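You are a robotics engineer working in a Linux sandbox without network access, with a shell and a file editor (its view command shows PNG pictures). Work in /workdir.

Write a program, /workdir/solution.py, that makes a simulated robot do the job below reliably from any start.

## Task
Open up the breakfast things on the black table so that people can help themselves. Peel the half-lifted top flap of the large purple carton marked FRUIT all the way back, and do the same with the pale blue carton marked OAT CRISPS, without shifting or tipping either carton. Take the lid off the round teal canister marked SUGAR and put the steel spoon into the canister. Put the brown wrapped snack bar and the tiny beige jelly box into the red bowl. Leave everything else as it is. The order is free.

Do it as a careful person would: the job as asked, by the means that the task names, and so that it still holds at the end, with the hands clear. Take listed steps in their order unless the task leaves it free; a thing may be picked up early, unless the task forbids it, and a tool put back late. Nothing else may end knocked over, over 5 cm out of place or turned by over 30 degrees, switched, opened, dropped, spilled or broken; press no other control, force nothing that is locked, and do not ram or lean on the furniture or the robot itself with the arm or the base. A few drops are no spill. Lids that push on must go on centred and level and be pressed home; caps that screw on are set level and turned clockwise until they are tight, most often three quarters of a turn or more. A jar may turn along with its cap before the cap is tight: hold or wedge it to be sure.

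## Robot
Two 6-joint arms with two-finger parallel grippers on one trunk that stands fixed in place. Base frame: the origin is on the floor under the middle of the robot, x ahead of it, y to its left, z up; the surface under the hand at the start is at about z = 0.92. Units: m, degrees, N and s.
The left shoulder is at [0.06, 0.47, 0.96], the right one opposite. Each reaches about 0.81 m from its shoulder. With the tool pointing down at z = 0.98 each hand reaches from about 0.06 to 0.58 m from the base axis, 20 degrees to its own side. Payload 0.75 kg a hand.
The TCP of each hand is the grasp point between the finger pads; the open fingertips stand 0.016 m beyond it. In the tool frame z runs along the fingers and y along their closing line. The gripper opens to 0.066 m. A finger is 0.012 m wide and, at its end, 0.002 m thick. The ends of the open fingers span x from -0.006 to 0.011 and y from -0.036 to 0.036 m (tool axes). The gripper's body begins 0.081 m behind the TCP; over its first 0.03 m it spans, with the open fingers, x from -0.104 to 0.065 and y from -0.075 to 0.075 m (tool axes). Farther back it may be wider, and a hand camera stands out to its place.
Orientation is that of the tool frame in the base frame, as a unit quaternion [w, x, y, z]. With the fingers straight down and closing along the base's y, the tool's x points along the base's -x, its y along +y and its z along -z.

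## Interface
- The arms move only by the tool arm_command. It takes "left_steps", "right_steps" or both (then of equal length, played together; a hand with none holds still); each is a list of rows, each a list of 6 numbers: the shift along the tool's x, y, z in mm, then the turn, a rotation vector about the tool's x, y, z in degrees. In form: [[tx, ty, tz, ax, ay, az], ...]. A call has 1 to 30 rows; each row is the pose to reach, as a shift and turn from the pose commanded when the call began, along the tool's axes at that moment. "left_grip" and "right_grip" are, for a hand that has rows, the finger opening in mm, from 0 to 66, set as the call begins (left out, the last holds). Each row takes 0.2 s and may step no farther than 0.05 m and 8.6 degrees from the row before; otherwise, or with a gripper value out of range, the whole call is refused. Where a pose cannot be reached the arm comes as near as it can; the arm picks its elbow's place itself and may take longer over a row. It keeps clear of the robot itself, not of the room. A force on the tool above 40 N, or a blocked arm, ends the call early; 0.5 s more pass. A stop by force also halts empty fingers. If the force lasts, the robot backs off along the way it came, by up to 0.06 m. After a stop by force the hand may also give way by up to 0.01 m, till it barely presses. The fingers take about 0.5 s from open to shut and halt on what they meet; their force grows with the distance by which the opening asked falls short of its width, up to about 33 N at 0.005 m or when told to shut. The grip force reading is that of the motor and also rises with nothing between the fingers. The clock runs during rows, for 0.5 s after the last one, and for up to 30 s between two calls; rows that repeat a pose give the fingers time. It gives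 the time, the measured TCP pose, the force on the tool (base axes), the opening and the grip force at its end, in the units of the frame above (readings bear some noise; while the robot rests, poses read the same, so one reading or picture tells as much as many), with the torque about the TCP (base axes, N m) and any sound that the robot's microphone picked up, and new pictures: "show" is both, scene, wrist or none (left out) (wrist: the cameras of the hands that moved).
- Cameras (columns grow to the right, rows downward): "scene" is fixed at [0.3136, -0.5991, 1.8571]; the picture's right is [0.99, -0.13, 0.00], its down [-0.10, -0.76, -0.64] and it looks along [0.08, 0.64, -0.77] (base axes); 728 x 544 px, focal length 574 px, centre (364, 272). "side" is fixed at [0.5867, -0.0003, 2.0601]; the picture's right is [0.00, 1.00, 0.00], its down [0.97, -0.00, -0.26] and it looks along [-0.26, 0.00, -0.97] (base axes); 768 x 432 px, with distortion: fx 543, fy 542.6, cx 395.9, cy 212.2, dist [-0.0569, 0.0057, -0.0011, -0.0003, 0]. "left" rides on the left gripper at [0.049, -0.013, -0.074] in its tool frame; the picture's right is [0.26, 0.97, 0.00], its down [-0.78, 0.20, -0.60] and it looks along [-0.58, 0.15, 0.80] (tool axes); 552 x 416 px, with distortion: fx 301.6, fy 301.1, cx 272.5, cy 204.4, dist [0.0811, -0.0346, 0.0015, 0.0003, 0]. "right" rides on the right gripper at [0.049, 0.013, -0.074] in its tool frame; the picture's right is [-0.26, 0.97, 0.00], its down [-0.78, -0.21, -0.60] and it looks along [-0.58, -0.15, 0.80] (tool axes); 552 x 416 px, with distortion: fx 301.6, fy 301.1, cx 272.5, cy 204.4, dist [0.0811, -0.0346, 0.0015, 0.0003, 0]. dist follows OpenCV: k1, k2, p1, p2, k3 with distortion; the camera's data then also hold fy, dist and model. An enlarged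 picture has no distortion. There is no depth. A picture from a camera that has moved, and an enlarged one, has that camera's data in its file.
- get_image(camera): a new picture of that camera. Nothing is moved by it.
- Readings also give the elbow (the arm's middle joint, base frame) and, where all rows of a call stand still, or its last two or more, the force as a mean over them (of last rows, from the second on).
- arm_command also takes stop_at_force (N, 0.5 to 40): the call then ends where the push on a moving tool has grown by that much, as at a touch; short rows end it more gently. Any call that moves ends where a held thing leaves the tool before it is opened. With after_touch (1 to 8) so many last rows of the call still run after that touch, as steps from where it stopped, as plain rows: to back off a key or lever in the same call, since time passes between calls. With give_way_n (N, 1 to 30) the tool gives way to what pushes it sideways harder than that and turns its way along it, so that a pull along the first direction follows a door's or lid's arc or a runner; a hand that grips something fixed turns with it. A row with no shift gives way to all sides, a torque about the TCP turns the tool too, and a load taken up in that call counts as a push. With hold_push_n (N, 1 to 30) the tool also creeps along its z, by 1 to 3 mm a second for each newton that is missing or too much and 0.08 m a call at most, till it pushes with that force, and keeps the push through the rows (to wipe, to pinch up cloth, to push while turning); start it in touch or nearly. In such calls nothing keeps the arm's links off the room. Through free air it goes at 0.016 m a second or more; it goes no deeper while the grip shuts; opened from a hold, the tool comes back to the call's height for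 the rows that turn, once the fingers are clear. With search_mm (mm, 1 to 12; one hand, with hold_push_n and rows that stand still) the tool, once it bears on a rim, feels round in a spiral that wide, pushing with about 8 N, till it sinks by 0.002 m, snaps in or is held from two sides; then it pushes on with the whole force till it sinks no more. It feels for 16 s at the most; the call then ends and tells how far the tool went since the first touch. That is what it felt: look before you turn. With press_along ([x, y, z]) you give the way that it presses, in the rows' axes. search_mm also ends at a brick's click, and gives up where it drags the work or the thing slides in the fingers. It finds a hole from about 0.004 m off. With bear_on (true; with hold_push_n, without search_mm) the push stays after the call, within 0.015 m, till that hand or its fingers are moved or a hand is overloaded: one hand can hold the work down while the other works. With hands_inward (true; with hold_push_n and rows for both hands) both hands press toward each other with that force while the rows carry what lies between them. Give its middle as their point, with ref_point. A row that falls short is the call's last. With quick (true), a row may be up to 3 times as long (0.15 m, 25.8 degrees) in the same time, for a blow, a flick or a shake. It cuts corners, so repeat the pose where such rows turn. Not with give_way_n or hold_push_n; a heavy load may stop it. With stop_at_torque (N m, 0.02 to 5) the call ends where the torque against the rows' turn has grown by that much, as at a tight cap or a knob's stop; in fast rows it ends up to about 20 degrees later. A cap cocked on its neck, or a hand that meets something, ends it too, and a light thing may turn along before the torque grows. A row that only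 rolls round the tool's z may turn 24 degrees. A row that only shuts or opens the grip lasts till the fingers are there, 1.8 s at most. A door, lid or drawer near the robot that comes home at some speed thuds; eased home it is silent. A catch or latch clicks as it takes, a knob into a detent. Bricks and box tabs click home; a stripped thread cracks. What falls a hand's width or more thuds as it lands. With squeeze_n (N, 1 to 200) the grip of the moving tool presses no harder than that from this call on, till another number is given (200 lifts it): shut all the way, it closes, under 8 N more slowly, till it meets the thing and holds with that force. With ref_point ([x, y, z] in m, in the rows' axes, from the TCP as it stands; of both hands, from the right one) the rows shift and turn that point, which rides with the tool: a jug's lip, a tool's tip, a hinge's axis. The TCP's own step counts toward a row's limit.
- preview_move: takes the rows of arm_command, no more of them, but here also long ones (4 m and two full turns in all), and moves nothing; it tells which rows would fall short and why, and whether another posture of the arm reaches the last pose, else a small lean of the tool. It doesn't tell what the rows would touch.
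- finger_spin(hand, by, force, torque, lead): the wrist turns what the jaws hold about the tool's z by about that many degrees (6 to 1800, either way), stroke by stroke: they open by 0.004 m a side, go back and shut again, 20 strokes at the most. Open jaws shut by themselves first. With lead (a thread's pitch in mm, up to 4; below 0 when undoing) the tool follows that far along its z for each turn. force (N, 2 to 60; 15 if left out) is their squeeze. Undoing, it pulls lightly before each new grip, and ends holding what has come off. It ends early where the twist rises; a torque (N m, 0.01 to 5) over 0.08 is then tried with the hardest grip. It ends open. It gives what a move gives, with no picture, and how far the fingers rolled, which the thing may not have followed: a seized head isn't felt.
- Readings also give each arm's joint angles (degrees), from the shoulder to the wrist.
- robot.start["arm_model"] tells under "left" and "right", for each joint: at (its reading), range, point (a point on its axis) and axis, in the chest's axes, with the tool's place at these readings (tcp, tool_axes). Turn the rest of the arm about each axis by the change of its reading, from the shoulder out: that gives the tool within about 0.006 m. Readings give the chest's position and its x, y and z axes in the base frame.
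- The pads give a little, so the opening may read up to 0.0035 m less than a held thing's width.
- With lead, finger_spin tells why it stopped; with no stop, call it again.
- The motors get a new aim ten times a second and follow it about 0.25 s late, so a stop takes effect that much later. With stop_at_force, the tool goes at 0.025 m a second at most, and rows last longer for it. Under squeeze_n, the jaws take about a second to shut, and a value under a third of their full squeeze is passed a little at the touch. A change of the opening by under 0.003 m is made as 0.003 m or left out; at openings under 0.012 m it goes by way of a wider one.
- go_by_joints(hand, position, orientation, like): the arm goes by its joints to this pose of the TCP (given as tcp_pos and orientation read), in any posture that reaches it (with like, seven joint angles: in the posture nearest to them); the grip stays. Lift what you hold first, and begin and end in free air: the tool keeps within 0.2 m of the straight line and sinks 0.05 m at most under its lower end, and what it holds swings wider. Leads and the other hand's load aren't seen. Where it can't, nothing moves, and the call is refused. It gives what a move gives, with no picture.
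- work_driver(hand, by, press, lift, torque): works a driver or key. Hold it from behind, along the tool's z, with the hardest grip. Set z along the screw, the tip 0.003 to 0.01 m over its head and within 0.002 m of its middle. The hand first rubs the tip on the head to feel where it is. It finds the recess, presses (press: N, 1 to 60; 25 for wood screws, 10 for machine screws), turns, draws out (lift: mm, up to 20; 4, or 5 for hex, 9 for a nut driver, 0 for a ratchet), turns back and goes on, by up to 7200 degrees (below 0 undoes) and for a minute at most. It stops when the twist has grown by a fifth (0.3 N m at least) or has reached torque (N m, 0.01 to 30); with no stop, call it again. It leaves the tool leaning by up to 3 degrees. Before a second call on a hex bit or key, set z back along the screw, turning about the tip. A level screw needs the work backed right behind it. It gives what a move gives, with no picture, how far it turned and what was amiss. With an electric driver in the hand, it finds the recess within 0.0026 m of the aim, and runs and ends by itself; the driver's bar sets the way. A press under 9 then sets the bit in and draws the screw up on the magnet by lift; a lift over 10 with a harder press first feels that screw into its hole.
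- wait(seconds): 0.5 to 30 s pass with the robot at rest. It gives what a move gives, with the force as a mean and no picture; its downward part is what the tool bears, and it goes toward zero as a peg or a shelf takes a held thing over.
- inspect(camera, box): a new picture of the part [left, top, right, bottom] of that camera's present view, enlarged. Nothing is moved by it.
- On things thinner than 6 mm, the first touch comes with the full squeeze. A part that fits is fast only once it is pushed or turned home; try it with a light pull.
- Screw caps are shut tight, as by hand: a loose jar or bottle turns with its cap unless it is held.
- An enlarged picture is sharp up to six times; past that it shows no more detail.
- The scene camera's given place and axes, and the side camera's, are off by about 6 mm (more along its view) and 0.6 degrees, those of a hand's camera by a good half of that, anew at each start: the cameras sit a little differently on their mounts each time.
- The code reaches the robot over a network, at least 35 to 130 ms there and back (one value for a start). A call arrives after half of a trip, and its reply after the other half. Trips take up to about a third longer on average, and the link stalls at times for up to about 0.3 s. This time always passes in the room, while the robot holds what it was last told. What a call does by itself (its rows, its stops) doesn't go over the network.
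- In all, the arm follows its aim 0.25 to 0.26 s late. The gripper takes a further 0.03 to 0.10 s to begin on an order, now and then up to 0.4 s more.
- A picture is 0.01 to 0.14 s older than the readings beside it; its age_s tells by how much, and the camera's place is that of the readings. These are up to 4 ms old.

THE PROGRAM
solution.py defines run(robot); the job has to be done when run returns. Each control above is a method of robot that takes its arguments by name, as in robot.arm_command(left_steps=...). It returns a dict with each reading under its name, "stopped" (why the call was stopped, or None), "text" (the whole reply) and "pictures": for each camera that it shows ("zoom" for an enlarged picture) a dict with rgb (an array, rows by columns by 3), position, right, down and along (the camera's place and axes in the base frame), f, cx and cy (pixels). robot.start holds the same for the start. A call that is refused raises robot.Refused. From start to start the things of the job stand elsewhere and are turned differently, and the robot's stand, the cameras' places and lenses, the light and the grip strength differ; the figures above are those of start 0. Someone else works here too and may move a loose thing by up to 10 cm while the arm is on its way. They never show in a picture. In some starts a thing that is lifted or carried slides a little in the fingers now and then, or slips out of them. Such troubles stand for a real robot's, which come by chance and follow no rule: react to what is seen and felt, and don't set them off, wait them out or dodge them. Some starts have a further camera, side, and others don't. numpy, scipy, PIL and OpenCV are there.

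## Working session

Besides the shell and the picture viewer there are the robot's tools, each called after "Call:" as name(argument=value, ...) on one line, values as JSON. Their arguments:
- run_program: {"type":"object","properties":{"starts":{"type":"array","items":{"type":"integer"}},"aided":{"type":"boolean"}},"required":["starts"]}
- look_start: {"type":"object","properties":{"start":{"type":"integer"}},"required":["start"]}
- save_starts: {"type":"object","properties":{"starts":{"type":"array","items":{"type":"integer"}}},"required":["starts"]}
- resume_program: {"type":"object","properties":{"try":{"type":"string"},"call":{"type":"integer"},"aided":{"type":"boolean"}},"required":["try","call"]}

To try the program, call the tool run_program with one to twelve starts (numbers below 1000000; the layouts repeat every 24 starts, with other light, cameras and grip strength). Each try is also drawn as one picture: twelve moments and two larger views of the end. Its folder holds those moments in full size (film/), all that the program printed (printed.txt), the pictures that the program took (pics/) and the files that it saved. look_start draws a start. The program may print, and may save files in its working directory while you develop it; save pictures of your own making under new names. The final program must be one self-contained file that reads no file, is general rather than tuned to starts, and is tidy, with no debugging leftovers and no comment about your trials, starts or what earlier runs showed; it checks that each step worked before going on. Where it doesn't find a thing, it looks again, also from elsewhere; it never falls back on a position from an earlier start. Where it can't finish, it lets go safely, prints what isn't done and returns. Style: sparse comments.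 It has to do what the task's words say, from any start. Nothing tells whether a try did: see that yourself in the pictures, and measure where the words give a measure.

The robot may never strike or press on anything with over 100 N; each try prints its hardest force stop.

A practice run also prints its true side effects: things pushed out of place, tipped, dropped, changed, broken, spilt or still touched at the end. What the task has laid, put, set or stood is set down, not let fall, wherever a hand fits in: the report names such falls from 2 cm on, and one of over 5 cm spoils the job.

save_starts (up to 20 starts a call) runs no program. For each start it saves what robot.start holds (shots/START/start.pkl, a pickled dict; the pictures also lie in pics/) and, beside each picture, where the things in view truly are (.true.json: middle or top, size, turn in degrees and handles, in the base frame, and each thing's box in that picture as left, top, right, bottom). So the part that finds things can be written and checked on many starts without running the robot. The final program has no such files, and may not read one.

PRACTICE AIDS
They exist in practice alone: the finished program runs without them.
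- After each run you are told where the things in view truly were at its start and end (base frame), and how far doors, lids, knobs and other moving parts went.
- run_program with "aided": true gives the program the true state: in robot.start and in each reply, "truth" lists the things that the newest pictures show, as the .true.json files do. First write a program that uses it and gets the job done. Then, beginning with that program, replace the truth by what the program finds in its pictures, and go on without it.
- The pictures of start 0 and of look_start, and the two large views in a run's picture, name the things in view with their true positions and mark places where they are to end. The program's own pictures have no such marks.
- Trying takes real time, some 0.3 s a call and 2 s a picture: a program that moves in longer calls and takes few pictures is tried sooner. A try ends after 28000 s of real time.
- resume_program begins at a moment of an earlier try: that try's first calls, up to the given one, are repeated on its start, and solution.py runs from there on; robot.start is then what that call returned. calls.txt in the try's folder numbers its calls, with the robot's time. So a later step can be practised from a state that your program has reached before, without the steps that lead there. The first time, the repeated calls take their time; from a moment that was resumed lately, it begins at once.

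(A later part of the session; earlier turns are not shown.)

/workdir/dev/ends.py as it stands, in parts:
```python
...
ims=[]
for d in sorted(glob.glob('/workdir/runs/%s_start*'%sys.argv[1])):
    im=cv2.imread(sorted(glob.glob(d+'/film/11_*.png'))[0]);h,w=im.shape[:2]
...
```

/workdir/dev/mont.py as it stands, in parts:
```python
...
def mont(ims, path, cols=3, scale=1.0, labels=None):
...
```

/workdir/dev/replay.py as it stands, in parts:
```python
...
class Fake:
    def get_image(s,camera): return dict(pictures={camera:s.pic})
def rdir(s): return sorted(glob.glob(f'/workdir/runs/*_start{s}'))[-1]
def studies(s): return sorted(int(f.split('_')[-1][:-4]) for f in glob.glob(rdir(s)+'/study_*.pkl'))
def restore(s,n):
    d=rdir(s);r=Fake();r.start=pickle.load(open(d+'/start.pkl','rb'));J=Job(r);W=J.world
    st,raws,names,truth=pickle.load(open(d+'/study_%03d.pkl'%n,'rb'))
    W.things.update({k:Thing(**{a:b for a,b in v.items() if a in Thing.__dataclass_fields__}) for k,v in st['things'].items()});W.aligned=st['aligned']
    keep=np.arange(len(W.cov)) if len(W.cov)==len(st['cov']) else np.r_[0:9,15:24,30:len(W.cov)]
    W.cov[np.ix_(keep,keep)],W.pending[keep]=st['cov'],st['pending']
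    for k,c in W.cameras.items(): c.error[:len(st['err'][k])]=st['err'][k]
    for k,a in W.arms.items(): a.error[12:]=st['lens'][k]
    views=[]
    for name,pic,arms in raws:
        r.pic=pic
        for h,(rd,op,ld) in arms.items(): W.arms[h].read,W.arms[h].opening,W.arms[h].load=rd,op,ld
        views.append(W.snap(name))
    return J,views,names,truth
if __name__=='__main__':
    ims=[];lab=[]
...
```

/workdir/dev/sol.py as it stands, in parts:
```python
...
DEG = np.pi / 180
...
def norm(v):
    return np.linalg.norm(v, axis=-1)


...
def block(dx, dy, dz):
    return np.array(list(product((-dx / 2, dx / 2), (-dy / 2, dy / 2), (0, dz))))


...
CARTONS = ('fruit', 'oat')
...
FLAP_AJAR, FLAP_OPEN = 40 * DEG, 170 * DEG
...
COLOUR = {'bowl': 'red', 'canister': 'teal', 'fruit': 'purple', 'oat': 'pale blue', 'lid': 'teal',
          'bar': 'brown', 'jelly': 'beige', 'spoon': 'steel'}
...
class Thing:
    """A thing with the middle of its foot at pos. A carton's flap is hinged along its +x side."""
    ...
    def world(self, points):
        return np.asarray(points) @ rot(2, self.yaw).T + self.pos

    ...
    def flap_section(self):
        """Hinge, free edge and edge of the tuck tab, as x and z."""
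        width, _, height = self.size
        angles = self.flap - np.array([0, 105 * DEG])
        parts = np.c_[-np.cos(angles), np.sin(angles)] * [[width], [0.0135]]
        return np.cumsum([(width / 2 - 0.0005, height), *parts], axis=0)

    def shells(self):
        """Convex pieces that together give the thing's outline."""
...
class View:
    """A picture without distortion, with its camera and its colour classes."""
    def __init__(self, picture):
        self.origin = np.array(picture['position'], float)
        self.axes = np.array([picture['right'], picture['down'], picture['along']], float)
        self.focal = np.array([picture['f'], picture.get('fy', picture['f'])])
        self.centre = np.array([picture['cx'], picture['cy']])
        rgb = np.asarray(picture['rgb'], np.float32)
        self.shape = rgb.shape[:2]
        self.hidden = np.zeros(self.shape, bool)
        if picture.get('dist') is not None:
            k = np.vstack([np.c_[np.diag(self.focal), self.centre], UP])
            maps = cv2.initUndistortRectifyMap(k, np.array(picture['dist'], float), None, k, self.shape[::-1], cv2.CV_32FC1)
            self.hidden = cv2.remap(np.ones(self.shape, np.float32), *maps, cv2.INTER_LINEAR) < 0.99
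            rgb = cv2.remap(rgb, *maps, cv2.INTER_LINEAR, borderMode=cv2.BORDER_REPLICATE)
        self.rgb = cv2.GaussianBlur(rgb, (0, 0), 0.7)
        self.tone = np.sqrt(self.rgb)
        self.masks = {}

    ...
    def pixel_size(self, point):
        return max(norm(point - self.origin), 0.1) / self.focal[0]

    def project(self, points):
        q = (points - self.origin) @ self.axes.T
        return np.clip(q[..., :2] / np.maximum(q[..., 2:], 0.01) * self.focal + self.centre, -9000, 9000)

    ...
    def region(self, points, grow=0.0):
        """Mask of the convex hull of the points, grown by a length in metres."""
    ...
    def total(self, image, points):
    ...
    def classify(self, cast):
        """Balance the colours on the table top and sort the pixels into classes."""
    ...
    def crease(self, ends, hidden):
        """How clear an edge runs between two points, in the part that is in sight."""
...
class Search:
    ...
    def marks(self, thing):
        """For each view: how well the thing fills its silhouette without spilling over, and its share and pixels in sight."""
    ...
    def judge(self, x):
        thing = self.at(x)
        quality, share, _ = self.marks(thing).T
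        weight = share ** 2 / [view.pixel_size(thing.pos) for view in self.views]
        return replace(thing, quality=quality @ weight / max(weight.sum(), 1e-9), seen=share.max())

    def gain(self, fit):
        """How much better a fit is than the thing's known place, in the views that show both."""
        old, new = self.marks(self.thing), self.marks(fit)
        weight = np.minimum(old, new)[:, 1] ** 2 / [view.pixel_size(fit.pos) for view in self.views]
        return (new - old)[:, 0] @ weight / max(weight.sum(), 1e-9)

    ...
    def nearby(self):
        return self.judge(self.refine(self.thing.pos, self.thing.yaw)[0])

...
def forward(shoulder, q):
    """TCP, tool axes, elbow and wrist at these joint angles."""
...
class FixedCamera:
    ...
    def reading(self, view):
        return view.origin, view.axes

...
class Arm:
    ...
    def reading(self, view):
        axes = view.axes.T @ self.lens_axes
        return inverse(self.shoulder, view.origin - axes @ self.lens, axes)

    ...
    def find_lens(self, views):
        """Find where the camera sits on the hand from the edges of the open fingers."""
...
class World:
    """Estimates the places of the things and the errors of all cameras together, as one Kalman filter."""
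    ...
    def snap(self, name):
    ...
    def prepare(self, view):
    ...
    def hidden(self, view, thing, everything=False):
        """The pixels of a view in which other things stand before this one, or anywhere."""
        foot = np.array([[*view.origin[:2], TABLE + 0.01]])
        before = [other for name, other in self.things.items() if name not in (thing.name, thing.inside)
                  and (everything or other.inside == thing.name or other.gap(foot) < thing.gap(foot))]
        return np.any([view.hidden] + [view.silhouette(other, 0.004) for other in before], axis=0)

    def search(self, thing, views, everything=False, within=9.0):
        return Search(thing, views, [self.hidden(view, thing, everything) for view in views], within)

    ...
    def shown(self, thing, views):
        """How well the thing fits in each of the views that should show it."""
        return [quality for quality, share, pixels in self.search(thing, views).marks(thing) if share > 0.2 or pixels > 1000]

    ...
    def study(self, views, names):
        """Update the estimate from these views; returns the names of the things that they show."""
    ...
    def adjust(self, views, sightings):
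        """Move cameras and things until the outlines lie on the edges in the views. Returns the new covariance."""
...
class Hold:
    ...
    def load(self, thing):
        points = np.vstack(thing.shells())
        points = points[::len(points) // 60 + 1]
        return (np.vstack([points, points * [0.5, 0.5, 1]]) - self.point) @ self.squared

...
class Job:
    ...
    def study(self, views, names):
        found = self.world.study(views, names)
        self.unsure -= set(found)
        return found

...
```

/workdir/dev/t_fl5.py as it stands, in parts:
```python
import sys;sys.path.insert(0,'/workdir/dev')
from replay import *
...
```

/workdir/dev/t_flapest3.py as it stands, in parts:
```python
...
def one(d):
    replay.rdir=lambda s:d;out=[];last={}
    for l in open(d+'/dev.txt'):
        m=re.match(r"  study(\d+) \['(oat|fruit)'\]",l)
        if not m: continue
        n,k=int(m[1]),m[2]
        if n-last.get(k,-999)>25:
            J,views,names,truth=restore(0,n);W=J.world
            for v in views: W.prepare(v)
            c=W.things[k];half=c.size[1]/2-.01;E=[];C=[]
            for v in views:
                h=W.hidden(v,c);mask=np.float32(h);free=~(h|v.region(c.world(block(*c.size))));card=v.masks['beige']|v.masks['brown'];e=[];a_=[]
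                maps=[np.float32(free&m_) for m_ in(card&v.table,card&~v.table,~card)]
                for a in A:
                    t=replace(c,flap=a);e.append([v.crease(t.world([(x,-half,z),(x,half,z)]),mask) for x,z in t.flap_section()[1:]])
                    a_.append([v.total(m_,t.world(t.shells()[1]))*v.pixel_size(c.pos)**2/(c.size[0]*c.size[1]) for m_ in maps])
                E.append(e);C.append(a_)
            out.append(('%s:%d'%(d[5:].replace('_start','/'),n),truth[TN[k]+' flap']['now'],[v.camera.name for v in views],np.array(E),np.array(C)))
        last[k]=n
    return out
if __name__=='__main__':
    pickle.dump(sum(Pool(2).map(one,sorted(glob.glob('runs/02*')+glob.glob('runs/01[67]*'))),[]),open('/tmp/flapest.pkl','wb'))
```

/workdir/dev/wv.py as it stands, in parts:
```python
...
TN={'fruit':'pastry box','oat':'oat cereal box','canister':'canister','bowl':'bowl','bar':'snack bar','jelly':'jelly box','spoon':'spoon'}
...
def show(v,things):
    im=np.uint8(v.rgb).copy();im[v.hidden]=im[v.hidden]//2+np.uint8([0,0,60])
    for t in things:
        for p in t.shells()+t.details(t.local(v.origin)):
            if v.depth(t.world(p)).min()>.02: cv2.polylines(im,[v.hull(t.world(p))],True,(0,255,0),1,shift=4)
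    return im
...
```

View /workdir/view/m.png

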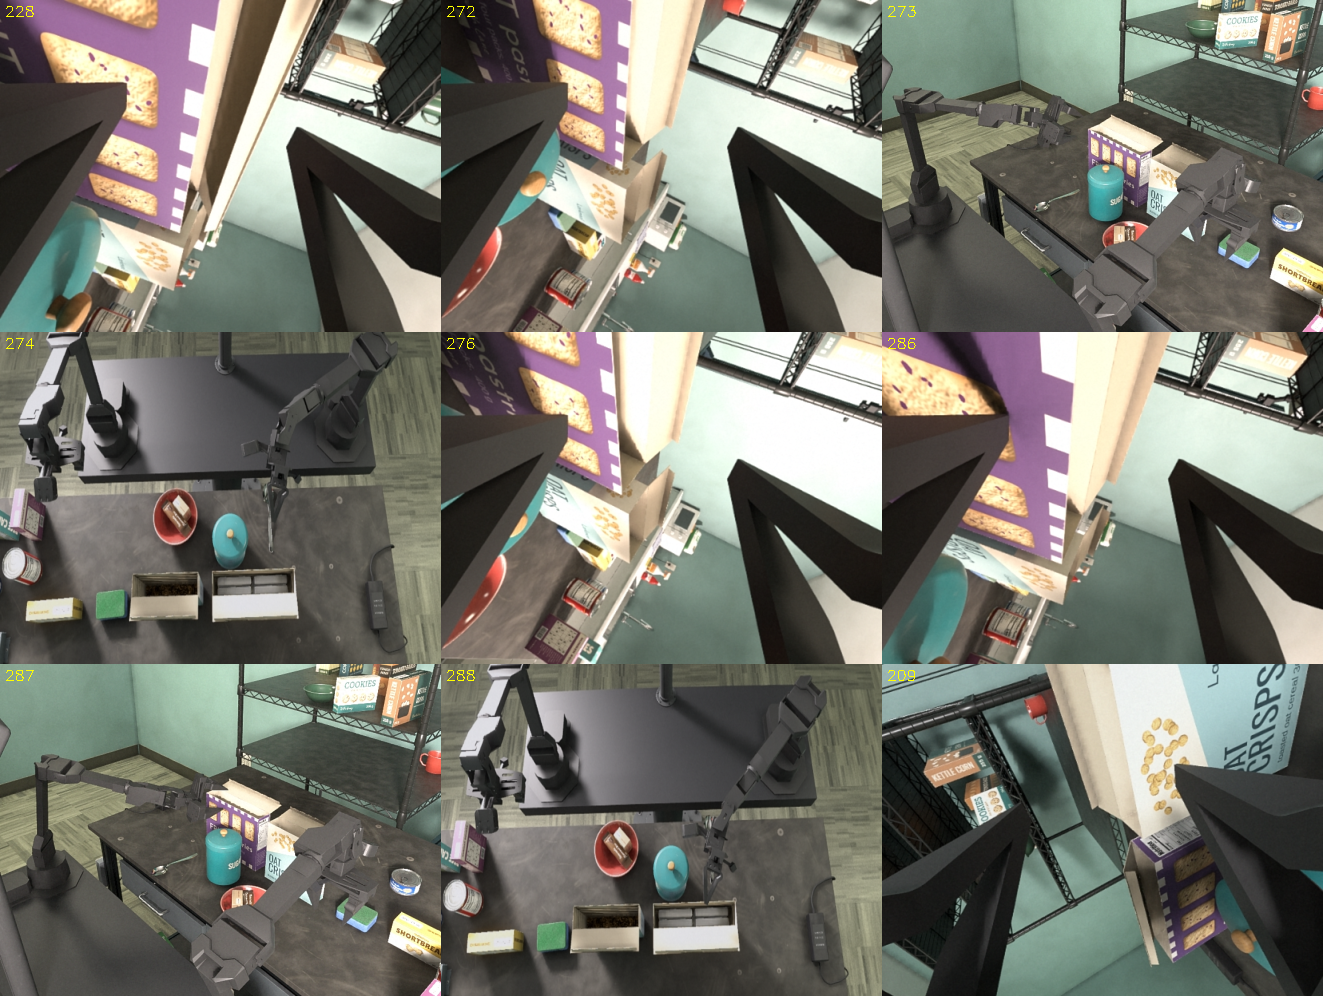

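```bash
cd /workdir && cat runs/040_start152/pics/272_left.json; ls runs/040_start152/pics | grep -E '^27[34]'; cat > dev/t_fl6.py <<'E'
import sys;sys.path.insert(0,'/workdir/dev')
from replay import *
import json
from PIL import Image
def pic(run,n,cam,like):
    p=dict(like);f=f'/workdir/runs/{run}/pics/{n:03d}_{cam}'
    p['rgb']=np.array(Image.open(f+'.png').convert('RGB'))
    try: j=json.load(open(f+'.json'));p.update({k:j[k] for k in('position','right','down','along')})
    except FileNotFoundError: pass
    return p
J,views,names,truth=restore(152,244);W=J.world;r=W.robot;W.pushed.add('fruit')
def feed(n):
    vs=[]
    for k,cam in enumerate(('left','scene','side')):
        r.pic=pic('040_start152',n+k,cam,r.start['pictures'][cam])
        if k==0: W.arms['left'].read=W.arms['left'].reading(View(r.pic))
        vs.append(W.snap(cam))
    return vs
put=World.put
def p2(s,t,*a): print('PUT',t.name,t.pos,t.quality,t.seen);put(s,t,*a)
World.put=p2
ims=[]
for n in(272,276,286):
    vs=feed(n);t=W.things['fruit']
    for v in vs: W.prepare(v)
    s=W.search(t,vs);fit=s.nearby();print('marks',s.marks(t).tolist(),'fit',fit.pos,fit.quality,fit.seen,'gain',s.gain(fit),s.marks(fit).tolist())
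    print(W.study(vs,['fruit']));t=W.things['fruit'];print(n,t.pos,t.yaw/DEG,t.flap/DEG)
    ims+=[show(v,list(W.things.values())) for v in vs]
mont(ims,'view/m.png',3,0.8)
E
OMP_NUM_THREADS=1 python3 dev/t_fl6.py
```

```text
{"position": [0.36, 0.186, 1.1962], "right": [0.4563, 0.1799, 0.8714], "down": [-0.6323, -0.6235, 0.4598], "along": [0.6261, -0.7608, -0.1708], "f": 301.6, "cx": 272.5, "cy": 204.4, "fy": 301.1, "dist": [0.0811, -0.0346, 0.0015, 0.0003, 0], "model": "radial", "age_s": 0.029}273_scene.json
273_scene.png
274_side.json
274_side.png
marks [[0.6906376481056213, 0.2736414776890253, 24651.0], [0.7903562188148499, 0.6639788083737229, 5700.0], [0.2581835091114044, 1.0, 1447.0]] fit [0.58 0.07 0.92] 0.5832661561468975 0.9995138700157322 gain 0.14756234277534788 [[0.6064561605453491, 0.2913540396597896, 23375.0], [0.4798726439476013, 0.6785409931247893, 5768.0], [0.6252845525741577, 0.9995138700157322, 1020.0]]
PUT fruit [0.58 0.07 0.92] 0.5832661561468975 0.9995138700157322
['fruit']
272 [0.58 0.06 0.92] -1.769987594402309 60.963931340020004
marks [[0.4079258143901825, 0.16631893591250702, 37157.0], [0.483281672000885, 0.7711746182195461, 8632.0], [0.26579201221466064, 1.0, 6408.0]] fit [0.58 0.07 0.92] 0.34851183568462263 1.0 gain 0.0027363205927491813 [[0.40539786219596863, 0.16283504504991114, 37095.0], [0.4912306070327759, 0.769116600958992, 8599.0], [0.26584920287132263, 1.0, 6403.0]]
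['fruit']
276 [0.58 0.06 0.92] -1.7430831812596979 61.2413850109704
marks [[0.5355521440505981, 0.08801479641809289, 66090.0], [0.47596248984336853, 0.6885087429252802, 7715.0], [0.30409690737724304, 1.0, 6376.0]] fit [0.59 0.06 0.92] 0.3627431897895046 1.0 gain 0.0025384062937413338 [[0.5158527493476868, 0.10745459467786425, 65473.0], [0.45545029640197754, 0.686794486751701, 7725.0], [0.31732648611068726, 1.0, 6317.0]]
['fruit']
286 [0.58 0.06 0.92] -1.5557013597833549 61.37561575310746
```

```bash
cd /workdir && cat dev/t_loc.py | head -60; ls -d runs/0{28,35,37,38,39,40}* | wc -l; ls runs/028_start*/ | head -12; ls runs/028_start100/pics | grep png | head -20 | tr '\n' ' '; ls runs/035_start*/pics | grep png | head -20 | tr '\n' ' '; cat runs/040_start152/pics/000_scene.json runs/040_start152/pics/000_left.json; python3 - <<'E'
import pickle
s=pickle.load(open('/workdir/runs/041_start152/start.pkl','rb'));print([k for k in s]);print({k:v for k,v in s['pictures']['left'].items() if k!='rgb'});print(s['arm_model']['left']['point'][1],s['chest position'])
s=pickle.load(open('/workdir/runs/041_start155/start.pkl','rb'));print(s['arm_model']['left']['point'][1],s['chest position'],s['left_tcp_pos'])
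E
```

```text
"""t_loc.py RUN:n name -> what locate sees"""
import sys;sys.path.insert(0,'/workdir/dev')
from replay import *
import replay
for a in sys.argv[2:]:
  d,ns=a.split(':');replay.rdir=lambda s:'runs/'+d;name=sys.argv[1]
  for n in ns.split(','):
    J,views,names,truth=restore(0,int(n));W=J.world
    for v in views: W.prepare(v)
    k=W.things[name];S=W.search(k,views);still=S.judge([*k.pos[:2],k.yaw]);fit=S.nearby();T=truth[TN.get(name,name)]
    e=lambda t:'%s/%.0f q%.2f'%(np.round((t.pos[:2]-T['centre'][:2])*1000),wrap(t.yaw/DEG-T['yaw'],180),t.quality)
    print(n,'still',e(still),S.marks(k).round(2).tolist(),'fit',e(fit),S.marks(fit).round(2).tolist());f=W.study(views,names);print('   after',f,e(W.things[name]))
62
runs/028_start100/:
calls.txt
film
film.png
pics
printed.txt
solution.py

runs/028_start101/:
calls.txt
film
film.png
000_left.png 000_right.png 000_scene.png 000_side.png 001_scene.png 002_side.png 004_left.png 007_left.png 009_left.png 013_right.png 016_right.png 018_right.png 019_scene.png 020_side.png 022_right.png 023_scene.png 024_side.png 029_right.png 030_scene.png 031_side.png 000_left.png 000_right.png 000_scene.png 000_side.png 001_scene.png 002_side.png 004_left.png 007_left.png 009_left.png 013_right.png 016_right.png 018_right.png 019_scene.png 020_side.png 022_right.png 023_scene.png 024_side.png 029_right.png 031_scene.png 032_side.png {"position": [-0.3461, -0.8299, 1.7854], "right": [0.7399, -0.6727, 0.0], "down": [-0.3512, -0.3863, -0.8529], "along": [0.5737, 0.6311, -0.5221], "f": 747.3, "cx": 364.0, "cy": 272.0, "age_s": 0.02}{"position": [0.2527, 0.4569, 1.2324], "right": [-0.2559, 0.9666, 0.0056], "down": [0.7809, 0.2033, 0.5907], "along": [0.5699, 0.1555, -0.8069], "f": 301.6, "cx": 272.5, "cy": 204.4, "fy": 301.1, "dist":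 [0.0811, -0.0346, 0.0015, 0.0003, 0], "model": "radial", "age_s": 0.036}['stopped', 'text', 'time_s', 'left_tcp_pos', 'left_orientation', 'left_force', 'left_torque', 'left_opening', 'left_grasp_force', 'left_joint angles', 'left_elbow', 'right_tcp_pos', 'right_orientation', 'right_force', 'right_torque', 'right_opening', 'right_grasp_force', 'right_joint angles', 'right_elbow', 'chest position', 'chest axes', 'truth', 'pictures', 'arm_model']
{'position': array([0.2527, 0.4569, 1.2324]), 'right': array([-0.2559,  0.9666,  0.0056]), 'down': array([0.7809, 0.2033, 0.5907]), 'along': array([ 0.5699,  0.1555, -0.8069]), 'f': 301.6, 'cx': 272.5, 'cy': 204.4, 'fy': 301.1, 'dist': array([ 0.0811, -0.0346,  0.0015,  0.0003,  0.    ]), 'model': 'radial', 'age_s': 0.036}
[0.06, 0.47, 0.0] [0.0, -0.0001, 0.9598]
[0.06, 0.47, 0.0] [0.0001, 0.0001, 0.9599] [0.3, 0.4702, 1.1578]
```

```bash
cd /workdir && cat > dev/vis.py <<'E'
"""vision-only replay of any run from its pictures; collects the looks after a flap push"""
import sys;sys.path.insert(0,'/workdir/dev')
from replay import *
import json,os,re
from PIL import Image
TEMPLATE=pickle.load(open('/workdir/runs/041_start152/start.pkl','rb'))
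def pic(f):
    p=json.load(open(f[:-4]+'.json'));p['rgb']=np.array(Image.open(f).convert('RGB'));return p
def job(d):
    r=Fake();r.start=TEMPLATE;T=Job(r);st=dict(TEMPLATE);st['pictures']={os.path.basename(f)[4:-4]:pic(f) for f in sorted(glob.glob(d+'/pics/000_*.png'))}
    for h,a in T.arms.items():
        pos,axes=forward(a.shoulder,a.reading(View(st['pictures'][h])))[:2];x,y,z,w=Rotation.from_matrix(axes).as_quat()
        st[h+'_tcp_pos'],st[h+'_orientation']=pos,[w,x,y,z]
    r=Fake();r.start=st;return Job(r)
def snap(J,f):
    cam=f[:-4].split('_')[-1];J.robot.pic=pic(f)
    if cam in J.arms:
        for a in J.arms.values(): a.read=a.home
        J.arms[cam].read=J.arms[cam].reading(View(J.robot.pic))
    v=J.world.snap(cam);v.file=f;return v
def pics(d):
    return sorted(((int(os.path.basename(f).split('_')[0]),f[:-4].split('_')[-1],f) for f in glob.glob(d+'/pics/*.png') if '/000_' not in f))
def survey(d):
    J=job(d);W=J.world;P=pics(d);first=[i for i,p in enumerate(P) if p[1]=='scene'][0];n=first+len(W.fixed)+6
    plain=[snap(J,p[2]) for p in P[:first]]
    for a in J.arms.values(): a.read=a.home
    views=[snap(J,p[2]) for p in P[first:n]]
    for a in J.arms.values(): a.find_lens([v for v in plain+views if v.camera is a])
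    W.study(views,set(COLOUR)-{'lid'});return J,P[n:]
def cases(d):
    try: J,P=survey(d)
    except Exception as e: print(d,'ERR',e);return []
    W=J.world;last={};out=[]
    if not all(k in W.things for k in CARTONS): return []
    for i,(n,cam,f) in enumerate(P):
        if cam not in J.arms: continue
        j=json.load(open(f[:-4]+'.json'));a=J.arms[cam];pos,axes=forward(a.shoulder,a.reading(View({**j,'dist':None,'rgb':np.zeros((4,4,3))})))[:2]
        if not(abs(axes[2,1])>.8 and -.6<axes[2,2]<-.1 and pos[2]>1.08): continue
        name=min(CARTONS,key=lambda k:abs(W.things[k].pos[1]-pos[1]))
        views=[snap(J,p[2]) for p in P[i:i+1+len(W.fixed)]]
        if name in last and n-last[name]>25:
            W.things[name]=replace(W.things[name],flap=FLAP_OPEN);keep=W.things[name]
            for v in views: W.prepare(v)
            out.append(dict(run=d[5:],n=n,name=name,things={k:dict(vars(t)) for k,t in W.things.items()},casts=W.casts,
                            views=[(v.file,v.camera.name,v.origin,v.axes,np.packbits(v.hidden)) for v in views]))
            if len(out)>5: break
            k=W.index[name];W.cov[k,k]+=np.array([0.002,0.002,0.005,0.1])**2;W.cov=W.adjust(views,[(v,W.things[name]) for v in views]);W.pending*=0
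        else: W.study(views,[name])
        last[name]=n
    print(d,[(c['name'],c['n']) for c in out],flush=True);return out
if __name__=='__main__':
    from multiprocessing import Pool
    ds=sorted(sum((glob.glob('runs/%s_start*'%r) for r in sys.argv[2].split(',')),[]))
    pickle.dump(sum(Pool(2).map(cases,ds,1),[]),open(sys.argv[1],'wb'))
E
time OMP_NUM_THREADS=1 timeout 570 python3 dev/vis.py dev/flapset_a.pkl 028,035,037,038,039,040 2>&1 | cut -c6-120
```

```text
028_start101 [('oat', 209), ('fruit', 272)]
028_start100 [('oat', 192), ('fruit', 261)]
028_start102 [('oat', 201), ('fruit', 264)]
028_start103 [('oat', 197), ('fruit', 260)]
028_start105 [('oat', 194), ('fruit', 257)]
028_start104 [('oat', 200), ('fruit', 264)]
028_start106 [('oat', 204), ('fruit', 270)]
028_start107 [('oat', 211), ('fruit', 274)]
028_start109 [('oat', 194), ('fruit', 258)]
028_start108 [('oat', 198), ('oat', 258), ('fruit', 326)]
028_start110 [('oat', 199), ('fruit', 262)]
028_start111 [('oat', 197), ('fruit', 261)]
035_start112 [('oat', 203), ('fruit', 266)]
035_start113 [('oat', 198), ('fruit', 261)]
035_start114 [('oat', 201), ('fruit', 264)]
035_start115 [('oat', 194), ('fruit', 257)]
035_start116 [('oat', 197), ('fruit', 262)]
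035_start117 [('oat', 242), ('fruit', 305)]
035_start118 [('oat', 196), ('fruit', 259)]
035_start119 [('oat', 198), ('fruit', 263)]
035_start120 [('oat', 196), ('fruit', 258)]
035_start121 [('oat', 225), ('oat', 281), ('oat', 336), ('oat', 393), ('oat', 446), ('fruit', 507)]
035_start122 [('oat', 195), ('fruit', 258)]
035_start123 [('oat', 197), ('fruit', 261)]
037_start121 ERR list index out of range
037_start8 ERR list index out of range
038_start116 [('oat', 213), ('fruit', 276)]
038_start120 [('oat', 200), ('fruit', 263)]
038_start121 [('oat', 217), ('fruit', 281)]
038_start124 [('oat', 201), ('fruit', 264)]
038_start125 [('oat', 215), ('fruit', 278)]
038_start126 [('oat', 201), ('fruit', 268)]
038_start127 [('oat', 202), ('fruit', 265), ('fruit', 329)]
038_start128 [('oat', 202), ('fruit', 265)]
038_start129 [('oat', 215), ('fruit', 280)]
038_start130 [('oat', 206), ('fruit', 269)]
038_start131 [('oat', 203), ('fruit', 266)]
038_start132 [('oat', 201), ('fruit', 264)]
039_start133 [('oat', 200), ('fruit', 262)]
039_start134 [('oat', 214), ('fruit', 277)]
039_start135 [('oat', 219), ('fruit', 283)]
039_start136 [('oat', 209), ('fruit', 273)]
039_start137 [('oat', 212), ('fruit', 275)]
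039_start138 [('oat', 222), ('fruit', 285)]
039_start139 [('oat', 202), ('fruit', 265)]
039_start140 [('oat', 210), ('fruit', 274)]
039_start141 [('oat', 258), ('fruit', 321)]
039_start142 [('oat', 204), ('fruit', 268)]
039_start143 [('oat', 205), ('fruit', 268)]
039_start144 [('oat', 204), ('fruit', 267)]
040_start145 [('oat', 201), ('fruit', 264)]
040_start146 [('oat', 201), ('fruit', 266)]
040_start147 [('oat', 202), ('fruit', 265)]
040_start148 [('oat', 204), ('fruit', 267)]
040_start149 [('oat', 203), ('fruit', 267)]
040_start150 [('oat', 200), ('fruit', 264)]
040_start151 [('oat', 203), ('fruit', 267)]
040_start152 [('oat', 209), ('fruit', 272)]
040_start153 [('oat', 200), ('fruit', 264), ('fruit', 322)]
040_start154 [('oat', 207), ('fruit', 276)]
040_start156 [('oat', 206), ('fruit', 275)]
040_start155 [('oat', 202), ('oat', 262), ('oat', 323), ('oat', 384), ('oat', 444), ('oat', 503)]
real	4m34.222s
user	8m54.944s
sys	0m2.006s
```

```bash
cd /workdir && cat > dev/vis2.py <<'E'
"""looks after a flap push, from logged runs (with truth)"""
import sys;sys.path.insert(0,'/workdir/dev')
from replay import *
import replay,re,os
from multiprocessing import Pool
def one(d):
    replay.rdir=lambda s:d;out=[];last={}
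    if not os.path.exists(d+'/dev.txt'): return out
    for l in open(d+'/dev.txt'):
        m=re.match(r"  study(\d+) \['(oat|fruit)'\]",l)
        if not m: continue
        n,k=int(m[1]),m[2]
        if k in last and n-last[k]>25:
            try: J,views,names,truth=restore(0,n)
            except Exception as e: print(d,n,e);continue
            W=J.world
            for v in views: W.prepare(v)
            if k in W.things:
                raws=pickle.load(open(d+'/study_%03d.pkl'%n,'rb'))[1];T=truth[TN[k]+' flap'];W.things[k]=replace(W.things[k],flap=FLAP_OPEN)
                out.append(dict(run=d[5:],n=n,name=k,things={a:dict(vars(t)) for a,t in W.things.items()},casts=W.casts,truth=T['now'],pivot=T['pivot'],
                            views=[((d+'/study_%03d.pkl'%n,i),v.camera.name,v.origin,v.axes,np.packbits(v.hidden)) for i,v in enumerate(views)]))
        last[k]=n
    return out
if __name__=='__main__':
    R=sum(Pool(2).map(one,sorted(glob.glob('runs/02*')+glob.glob('runs/01[67]*')+glob.glob('runs/03*')+glob.glob('runs/041*')),1),[]);pickle.dump(R,open('dev/flapset_b.pkl','wb'))
    print(len(R),sorted(int(r['truth']) for r in R))
E
time OMP_NUM_THREADS=1 python3 dev/vis2.py
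```

```text
140 [25, 27, 27, 27, 27, 27, 27, 28, 28, 28, 29, 29, 29, 31, 33, 33, 33, 33, 34, 111, 126, 129, 144, 144, 146, 147, 150, 154, 156, 156, 156, 156, 157, 159, 160, 160, 162, 162, 162, 163, 164, 164, 164, 164, 165, 165, 165, 166, 166, 167, 167, 167, 167, 167, 167, 167, 168, 168, 168, 168, 168, 168, 169, 169, 169, 169, 169, 169, 169, 169, 169, 169, 169, 169, 169, 169, 169, 169, 169, 170, 170, 170, 170, 170, 170, 170, 170, 170, 170, 170, 170, 170, 170, 170, 170, 170, 170, 170, 170, 170, 170, 170, 170, 170, 170, 170, 170, 170, 170, 170, 170, 170, 170, 170, 170, 170, 170, 170, 170, 170, 170, 170, 170, 170, 170, 170, 170, 170, 170, 170, 170, 170, 170, 170, 170, 170, 170, 170, 170, 170]
real	0m22.390s
user	0m36.733s
sys	0m2.117s
```

```bash
cd /workdir && cat > dev/t_fl7.py <<'E'
import sys;sys.path.insert(0,'/workdir/dev')
from vis import *
A=np.arange(24,173)*DEG
def rebuild(c):
    W=World.__new__(World);W.things={k:Thing(**v) for k,v in c['things'].items()};views=[]
    for f,cam,o,ax,hid in c['views']:
        v=View(pic(f) if isinstance(f,str) else pickle.load(open(f[0],'rb'))[1][f[1]][1]);v.origin,v.axes=o,ax
        v.hidden=np.unpackbits(hid)[:v.hidden.size].reshape(v.shape)>0;v.classify(c['casts'][cam]);v.cam=cam;views.append(v)
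    return W,views
def feats(c,shift):
    W,views=rebuild(c);t0=W.things[c['name']];t0=replace(t0,pos=t0.pos+shift);half=t0.size[1]/2-.01;E=[];C=[];O=[]
    for v in views:
        h=W.hidden(v,t0);mask=np.float32(h);free=~(h|v.region(t0.world(block(*t0.size))));card=v.masks['beige']|v.masks['brown'];e=[];a_=[];o=[]
        maps=[np.float32(free&m_) for m_ in(card&v.table,card&~v.table,~card&v.table,~card&~v.table)]
        for a in A:
            t=replace(t0,flap=a);L=[t.world([(x,-half,z),(x,half,z)]) for x,z in t.flap_section()]
            e.append([v.crease(l,mask) for l in L[1:]])
            P=[v.project(l) for l in L];nrm=(P[0][1]-P[0][0])[::-1]*[1,-1];nrm/=norm(nrm);o.append([(p.mean(0)-P[0].mean(0))@nrm for p in P[1:]])
            a_.append([v.total(m_,t.world(t.shells()[1]))*10*v.pixel_size(t.pos)**1.5 for m_ in maps])
        E.append(e);C.append(a_);O.append(o)
    return dict(id='%s:%d'%(c['run'].replace('_start','/'),c['n']),truth=c.get('truth'),cams=[v.cam for v in views],E=np.array(E),C=np.array(C),O=np.array(O),px=[v.pixel_size(t0.pos) for v in views])
def one(c):
    rng=np.random.default_rng(c['n']);return [feats(c,np.zeros(3)),feats(c,rng.normal(0,1,3)*[.002,.002,.0015])]
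if __name__=='__main__':
    from multiprocessing import Pool
    R=pickle.load(open('dev/flapset_a.pkl','rb'))+pickle.load(open('dev/flapset_b.pkl','rb'))
    pickle.dump(Pool(2).map(one,R,4),open('dev/flapfeat.pkl','wb'))
E
time OMP_NUM_THREADS=1 python3 dev/t_fl7.py
cat > dev/t_fl8.py <<'E'
import pickle,numpy as np,itertools
R=pickle.load(open('/workdir/dev/flapfeat.pkl','rb'));A=np.arange(24,173)
BAD=('035/121','028/108:198','038/127:265','040/153:264')
def score(r,inner,pen,off,top,noside,prior=0):
    k=[i for i,c in enumerate(r['cams']) if not(noside and c=='side')];E,C,O=r['E'][k],r['C'][k],abs(r['O'][k])
    w=np.where(O>=O.max(2,keepdims=True),1,inner);vw=np.array([top if r['cams'][i]=='side' else 1 for i in k])[:,None]
    return (vw*((E*w).sum(2)+C@[1,off,-pen,-pen])).sum(0)+prior*(A>=166)
def ev(P,j,ns): return np.array([A[6+score(r[j],*P[:4],ns,*P[4:])[6:].argmax()]-max(30,r[0]['truth'] or 169) for r in R if not r[0]['id'].startswith(BAD)])
ids=[(r[0]['id'],r[0]['truth']) for r in R if not r[0]['id'].startswith(BAD)]
if __name__=='__main__':
    res=[]
    for P in itertools.product((1,.6,.3,0),(1,2,3,5),(.1,.5),(1,.5)):
        e=np.concatenate([ev(P,j,ns) for j in(0,1) for ns in(0,1)]);res.append((round(np.minimum(abs(e),25).mean()+20*(abs(e)>7).mean(),2),P,int((abs(e)>7).sum()),int((abs(e)>18).sum()),len(e)))
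    for r in sorted(res)[:12]+[r for r in res if r[1]==(1,1,.1,1)]: print(r)
    for P in(sorted(res)[0][1],(1,1,.1,1)):
        print(P)
        for j,ns in((0,0),(0,1),(1,0),(1,1)): print('  ',[(i,t and int(t),int(e)) for (i,t),e in zip(ids,ev(P,j,ns)) if abs(e)>7])
E
python3 dev/t_fl8.py
```

```text
(np.float64(2.57), (0.3, 1, 0.5, 0.5), 24, 4, 1048)
(np.float64(2.63), (0.3, 1, 0.1, 0.5), 24, 3, 1048)
(np.float64(2.66), (0.6, 1, 0.1, 0.5), 27, 1, 1048)
(np.float64(2.67), (0.3, 1, 0.5, 1), 27, 6, 1048)
(np.float64(2.67), (0.6, 1, 0.5, 0.5), 29, 1, 1048)
(np.float64(2.71), (0.6, 1, 0.5, 1), 30, 1, 1048)
(np.float64(2.73), (0.3, 1, 0.1, 1), 27, 5, 1048)
(np.float64(2.74), (0.6, 1, 0.1, 1), 30, 1, 1048)
(np.float64(2.76), (0.6, 2, 0.5, 0.5), 27, 5, 1048)
(np.float64(2.78), (1, 3, 0.5, 0.5), 27, 6, 1048)
(np.float64(2.82), (0.6, 2, 0.5, 1), 29, 5, 1048)
(np.float64(2.85), (0.3, 2, 0.5, 0.5), 26, 5, 1048)
(np.float64(3.84), (1, 1, 0.1, 1), 69, 2, 1048)
(0.3, 1, 0.5, 0.5)
   [('016/5:252', 129, 14), ('017/5:266', 147, 9), ('017/6:160', 111, -9), ('022/25:180', 126, 8), ('023/50:451', 170, -14)]
   [('039/141:258', None, -117), ('016/5:252', 129, 14), ('017/5:266', 147, 9), ('017/6:160', 111, -9)]
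   [('016/5:252', 129, 16), ('017/5:266', 147, 9), ('017/5:312', 154, 10), ('020/22:233', 156, -8), ('023/50:225', 170, -18), ('041/152:244', 170, -8)]
   [('038/132:201', None, -116), ('039/139:202', None, -121), ('039/141:258', None, -117), ('016/5:252', 129, 16), ('017/5:266', 147, 9), ('017/5:312', 154, 10), ('022/19:227', 170, -14), ('022/25:180', 126, -7), ('041/152:244', 170, -8)]
(1, 1, 0.1, 1)
   [('040/155:262', None, -9), ('040/155:323', None, -10), ('040/155:384', None, -10), ('016/10:205', 170, -9), ('016/5:252', 129, 14), ('017/5:266', 147, 9), ('017/6:160', 111, -8), ('021/16:170', 170, -9), ('022/25:180', 126, 7), ('023/50:451', 170, -12), ('041/155:181', 169, -11), ('041/155:241', 170, -10), ('041/155:298', 170, -11), ('041/155:356', 170, -10), ('041/155:414', 170, -11)]
   [('040/155:323', None, -10), ('016/10:205', 170, -9), ('016/5:252', 129, 14), ('017/5:266', 147, 9), ('017/6:160', 111, -8), ('036/121:1034', 27, 14), ('036/121:1139', 29, 11), ('041/155:298', 170, -11), ('041/155:356', 170, -10), ('041/155:414', 170, -11)]
   [('035/114:201', None, -8), ('039/139:202', None, -14), ('040/146:201', None, -14), ('040/155:262', None, -9), ('016/3:181', 170, -13), ('016/5:252', 129, 16), ('017/10:169', 167, -9), ('017/5:266', 147, 9), ('017/5:312', 154, 10), ('020/22:233', 156, -8), ('021/16:170', 170, -11), ('022/19:227', 170, -12), ('023/50:225', 170, -18), ('023/50:282', 170, -17), ('041/152:244', 170, -8), ('041/155:181', 169, -7), ('041/155:241', 170, -9), ('041/155:298', 170, -8), ('041/155:356', 170, -10), ('041/155:414', 170, -10)]
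   [('038/132:201', None, -127), ('039/144:204', None, -123), ('040/155:444', None, -12), ('016/3:181', 170, -13), ('016/5:252', 129, 16), ('017/10:169', 167, -9), ('017/5:266', 147, 9), ('017/5:312', 154, 10), ('020/22:233', 156, -8), ('020/8:347', 156, -9), ('021/16:170', 170, -11), ('022/19:227', 170, -12), ('022/24:314', 169, -9), ('022/25:180', 126, -11), ('023/50:225', 170, -16), ('029/108:259', 170, -10), ('036/121:217', 25, 10), ('036/121:711', 27, 11), ('036/121:817', 28, 10), ('041/152:244', 170, -9), ('041/155:241', 170, -9), ('041/155:298', 170, -8), ('041/155:356', 170, -10), ('041/155:414', 170, -10)]
real	2m8.706s
user	4m5.203s
sys	0m8.116s
```

```bash
cd /workdir && cat > dev/t_fl9.py <<'E'
from t_fl8 import *
T=np.array([t or 169 for _,t in ids]*4);I=np.array([i for i,_ in ids]*4)
print('open',(T>=167).sum(),'short',((T<161)&(T>60)).sum(),'slipped',(T<60).sum())
for P in [(1,1,.1,1,0)]+list(itertools.product((.6,.5,.4),(1,1.5),(.1,.4),(1,),(0,.3,.6))):
    e=np.concatenate([ev(P,j,ns) for j in(0,1) for ns in(0,1)]);est=e+np.maximum(30,T)
    print(P,'open but est<167: %d <161: %d <152: %d | short (<161) but est>=167: %d | slipped but est>70: %d'%(*[((T>=167)&(est<x)).sum() for x in(167,161,152)],((T<161)&(est>=167)).sum(),((T<60)&(est>70)).sum()))
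E
cd dev && python3 t_fl9.py
```

```text
open 852 short 68 slipped 76
(1, 1, 0.1, 1, 0) open but est<167: 105 <161: 36 <152: 2 | short (<161) but est>=167: 0 | slipped but est>70: 0
(0.6, 1, 0.1, 1, 0) open but est<167: 63 <161: 7 <152: 1 | short (<161) but est>=167: 0 | slipped but est>70: 0
(0.6, 1, 0.1, 1, 0.3) open but est<167: 56 <161: 6 <152: 1 | short (<161) but est>=167: 0 | slipped but est>70: 0
(0.6, 1, 0.1, 1, 0.6) open but est<167: 49 <161: 1 <152: 0 | short (<161) but est>=167: 0 | slipped but est>70: 0
(0.6, 1, 0.4, 1, 0) open but est<167: 63 <161: 7 <152: 1 | short (<161) but est>=167: 0 | slipped but est>70: 0
(0.6, 1, 0.4, 1, 0.3) open but est<167: 56 <161: 6 <152: 1 | short (<161) but est>=167: 0 | slipped but est>70: 0
(0.6, 1, 0.4, 1, 0.6) open but est<167: 51 <161: 1 <152: 0 | short (<161) but est>=167: 0 | slipped but est>70: 0
(0.6, 1.5, 0.1, 1, 0) open but est<167: 49 <161: 9 <152: 4 | short (<161) but est>=167: 0 | slipped but est>70: 0
(0.6, 1.5, 0.1, 1, 0.3) open but est<167: 40 <161: 3 <152: 2 | short (<161) but est>=167: 2 | slipped but est>70: 0
(0.6, 1.5, 0.1, 1, 0.6) open but est<167: 36 <161: 1 <152: 0 | short (<161) but est>=167: 4 | slipped but est>70: 0
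(0.6, 1.5, 0.4, 1, 0) open but est<167: 47 <161: 7 <152: 2 | short (<161) but est>=167: 0 | slipped but est>70: 0
(0.6, 1.5, 0.4, 1, 0.3) open but est<167: 40 <161: 3 <152: 2 | short (<161) but est>=167: 2 | slipped but est>70: 0
(0.6, 1.5, 0.4, 1, 0.6) open but est<167: 36 <161: 1 <152: 0 | short (<161) but est>=167: 2 | slipped but est>70: 0
(0.5, 1, 0.1, 1, 0) open but est<167: 53 <161: 7 <152: 1 | short (<161) but est>=167: 0 | slipped but est>70: 0
(0.5, 1, 0.1, 1, 0.3) open but est<167: 46 <161: 3 <152: 1 | short (<161) but est>=167: 2 | slipped but est>70: 0
(0.5, 1, 0.1, 1, 0.6) open but est<167: 42 <161: 1 <152: 0 | short (<161) but est>=167: 4 | slipped but est>70: 0
(0.5, 1, 0.4, 1, 0) open but est<167: 53 <161: 7 <152: 1 | short (<161) but est>=167: 0 | slipped but est>70: 0
(0.5, 1, 0.4, 1, 0.3) open but est<167: 46 <161: 4 <152: 1 | short (<161) but est>=167: 2 | slipped but est>70: 0
(0.5, 1, 0.4, 1, 0.6) open but est<167: 43 <161: 1 <152: 0 | short (<161) but est>=167: 2 | slipped but est>70: 0
(0.5, 1.5, 0.1, 1, 0) open but est<167: 41 <161: 7 <152: 4 | short (<161) but est>=167: 0 | slipped but est>70: 0
(0.5, 1.5, 0.1, 1, 0.3) open but est<167: 35 <161: 3 <152: 2 | short (<161) but est>=167: 4 | slipped but est>70: 0
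(0.5, 1.5, 0.1, 1, 0.6) open but est<167: 33 <161: 1 <152: 0 | short (<161) but est>=167: 6 | slipped but est>70: 0
(0.5, 1.5, 0.4, 1, 0) open but est<167: 41 <161: 5 <152: 2 | short (<161) but est>=167: 0 | slipped but est>70: 0
(0.5, 1.5, 0.4, 1, 0.3) open but est<167: 38 <161: 3 <152: 2 | short (<161) but est>=167: 2 | slipped but est>70: 0
(0.5, 1.5, 0.4, 1, 0.6) open but est<167: 35 <161: 1 <152: 0 | short (<161) but est>=167: 2 | slipped but est>70: 0
(0.4, 1, 0.1, 1, 0) open but est<167: 47 <161: 7 <152: 1 | short (<161) but est>=167: 0 | slipped but est>70: 0
(0.4, 1, 0.1, 1, 0.3) open but est<167: 38 <161: 2 <152: 1 | short (<161) but est>=167: 6 | slipped but est>70: 0
(0.4, 1, 0.1, 1, 0.6) open but est<167: 37 <161: 1 <152: 0 | short (<161) but est>=167: 10 | slipped but est>70: 0
(0.4, 1, 0.4, 1, 0) open but est<167: 49 <161: 7 <152: 1 | short (<161) but est>=167: 0 | slipped but est>70: 0
(0.4, 1, 0.4, 1, 0.3) open but est<167: 41 <161: 2 <152: 1 | short (<161) but est>=167: 2 | slipped but est>70: 0
(0.4, 1, 0.4, 1, 0.6) open but est<167: 39 <161: 1 <152: 0 | short (<161) but est>=167: 4 | slipped but est>70: 0
(0.4, 1.5, 0.1, 1, 0) open but est<167: 33 <161: 6 <152: 5 | short (<161) but est>=167: 0 | slipped but est>70: 0
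(0.4, 1.5, 0.1, 1, 0.3) open but est<167: 27 <161: 4 <152: 4 | short (<161) but est>=167: 6 | slipped but est>70: 0
(0.4, 1.5, 0.1, 1, 0.6) open but est<167: 26 <161: 2 <152: 2 | short (<161) but est>=167: 10 | slipped but est>70: 0
(0.4, 1.5, 0.4, 1, 0) open but est<167: 32 <161: 5 <152: 3 | short (<161) but est>=167: 0 | slipped but est>70: 0
(0.4, 1.5, 0.4, 1, 0.3) open but est<167: 28 <161: 3 <152: 3 | short (<161) but est>=167: 6 | slipped but est>70: 0
(0.4, 1.5, 0.4, 1, 0.6) open but est<167: 27 <161: 2 <152: 2 | short (<161) but est>=167: 8 | slipped but est>70: 0
```

```bash
cd /workdir && cat > dev/t_gain.py <<'E'
import sys;sys.path.insert(0,'/workdir/dev')
from t_fl7 import *
import replay
def row(W,views,k,true,tag):
    S=W.search(k,views);fit=S.nearby();old,new=S.marks(k),S.marks(fit)
    return dict(id=tag,name=k.name,old=old,new=new,px=np.array([v.pixel_size(fit.pos) for v in views]),q=fit.quality,seen=fit.seen,
                e0=norm(k.pos[:2]-true),e1=norm(fit.pos[:2]-true),jump=norm(fit.pos-k.pos),still=S.judge([*k.pos[:2],k.yaw]).quality,flap=k.flap)
def flapcase(c):
    W,views=rebuild(c);k=W.things[c['name']];true=np.array(c['pivot'][:2])-[k.size[0]/2,0] if 'pivot' in c else k.pos[:2];out=[]
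    tag='%s:%d'%(c['run'].replace('_start','/'),c['n']);rng=np.random.default_rng(c['n'])
    for vs in(views,[v for v in views if v.cam!='side'],[v for v in views if v.cam in('side','scene')]):
        out.append(row(W,vs,k,true,tag))
        a=rng.uniform(0,7);k2=replace(k,pos=k.pos+rng.uniform(.015,.06)*np.array([np.cos(a),np.sin(a),0]));out.append(row(W,vs,k2,true,tag+'m'))
    return out
def logged(d):
    replay.rdir=lambda s:d;out=[]
    for n in studies(0)[1:]:
        try: J,views,names,truth=restore(0,n)
        except Exception: continue
        W=J.world
        if len(views)>3: continue
        for v in views: W.prepare(v)
        for name in names:
            k=W.things.get(name);T=truth.get(TN.get(name,name)+' flap'*(name in CARTONS))
            if k is None or T is None or not W.shown(k,views): continue
            true=np.array(T['pivot'][:2])-[k.size[0]/2,0] if name in CARTONS else np.array(T['centre'][:2])
            out.append(row(W,views,k,true,'%s:%d'%(d[5:].replace('_start','/'),n)))
    return out
if __name__=='__main__':
    from multiprocessing import Pool
    R=pickle.load(open('dev/flapset_a.pkl','rb'))+pickle.load(open('dev/flapset_b.pkl','rb'))
    P=Pool(2);a=sum(P.map(flapcase,R,4),[]);pickle.dump(a,open('dev/gain_a.pkl','wb'))
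    b=sum(P.map(logged,sorted(glob.glob('runs/02[0-49]*')+glob.glob('runs/036*')+glob.glob('runs/041*')),1),[]);pickle.dump(b,open('dev/gain_b.pkl','wb'));print(len(a),len(b))
E
time OMP_NUM_THREADS=1 timeout 575 python3 dev/t_gain.py
```

```text
1626 2689
real	4m27.450s
user	8m30.383s
sys	0m7.221s
```

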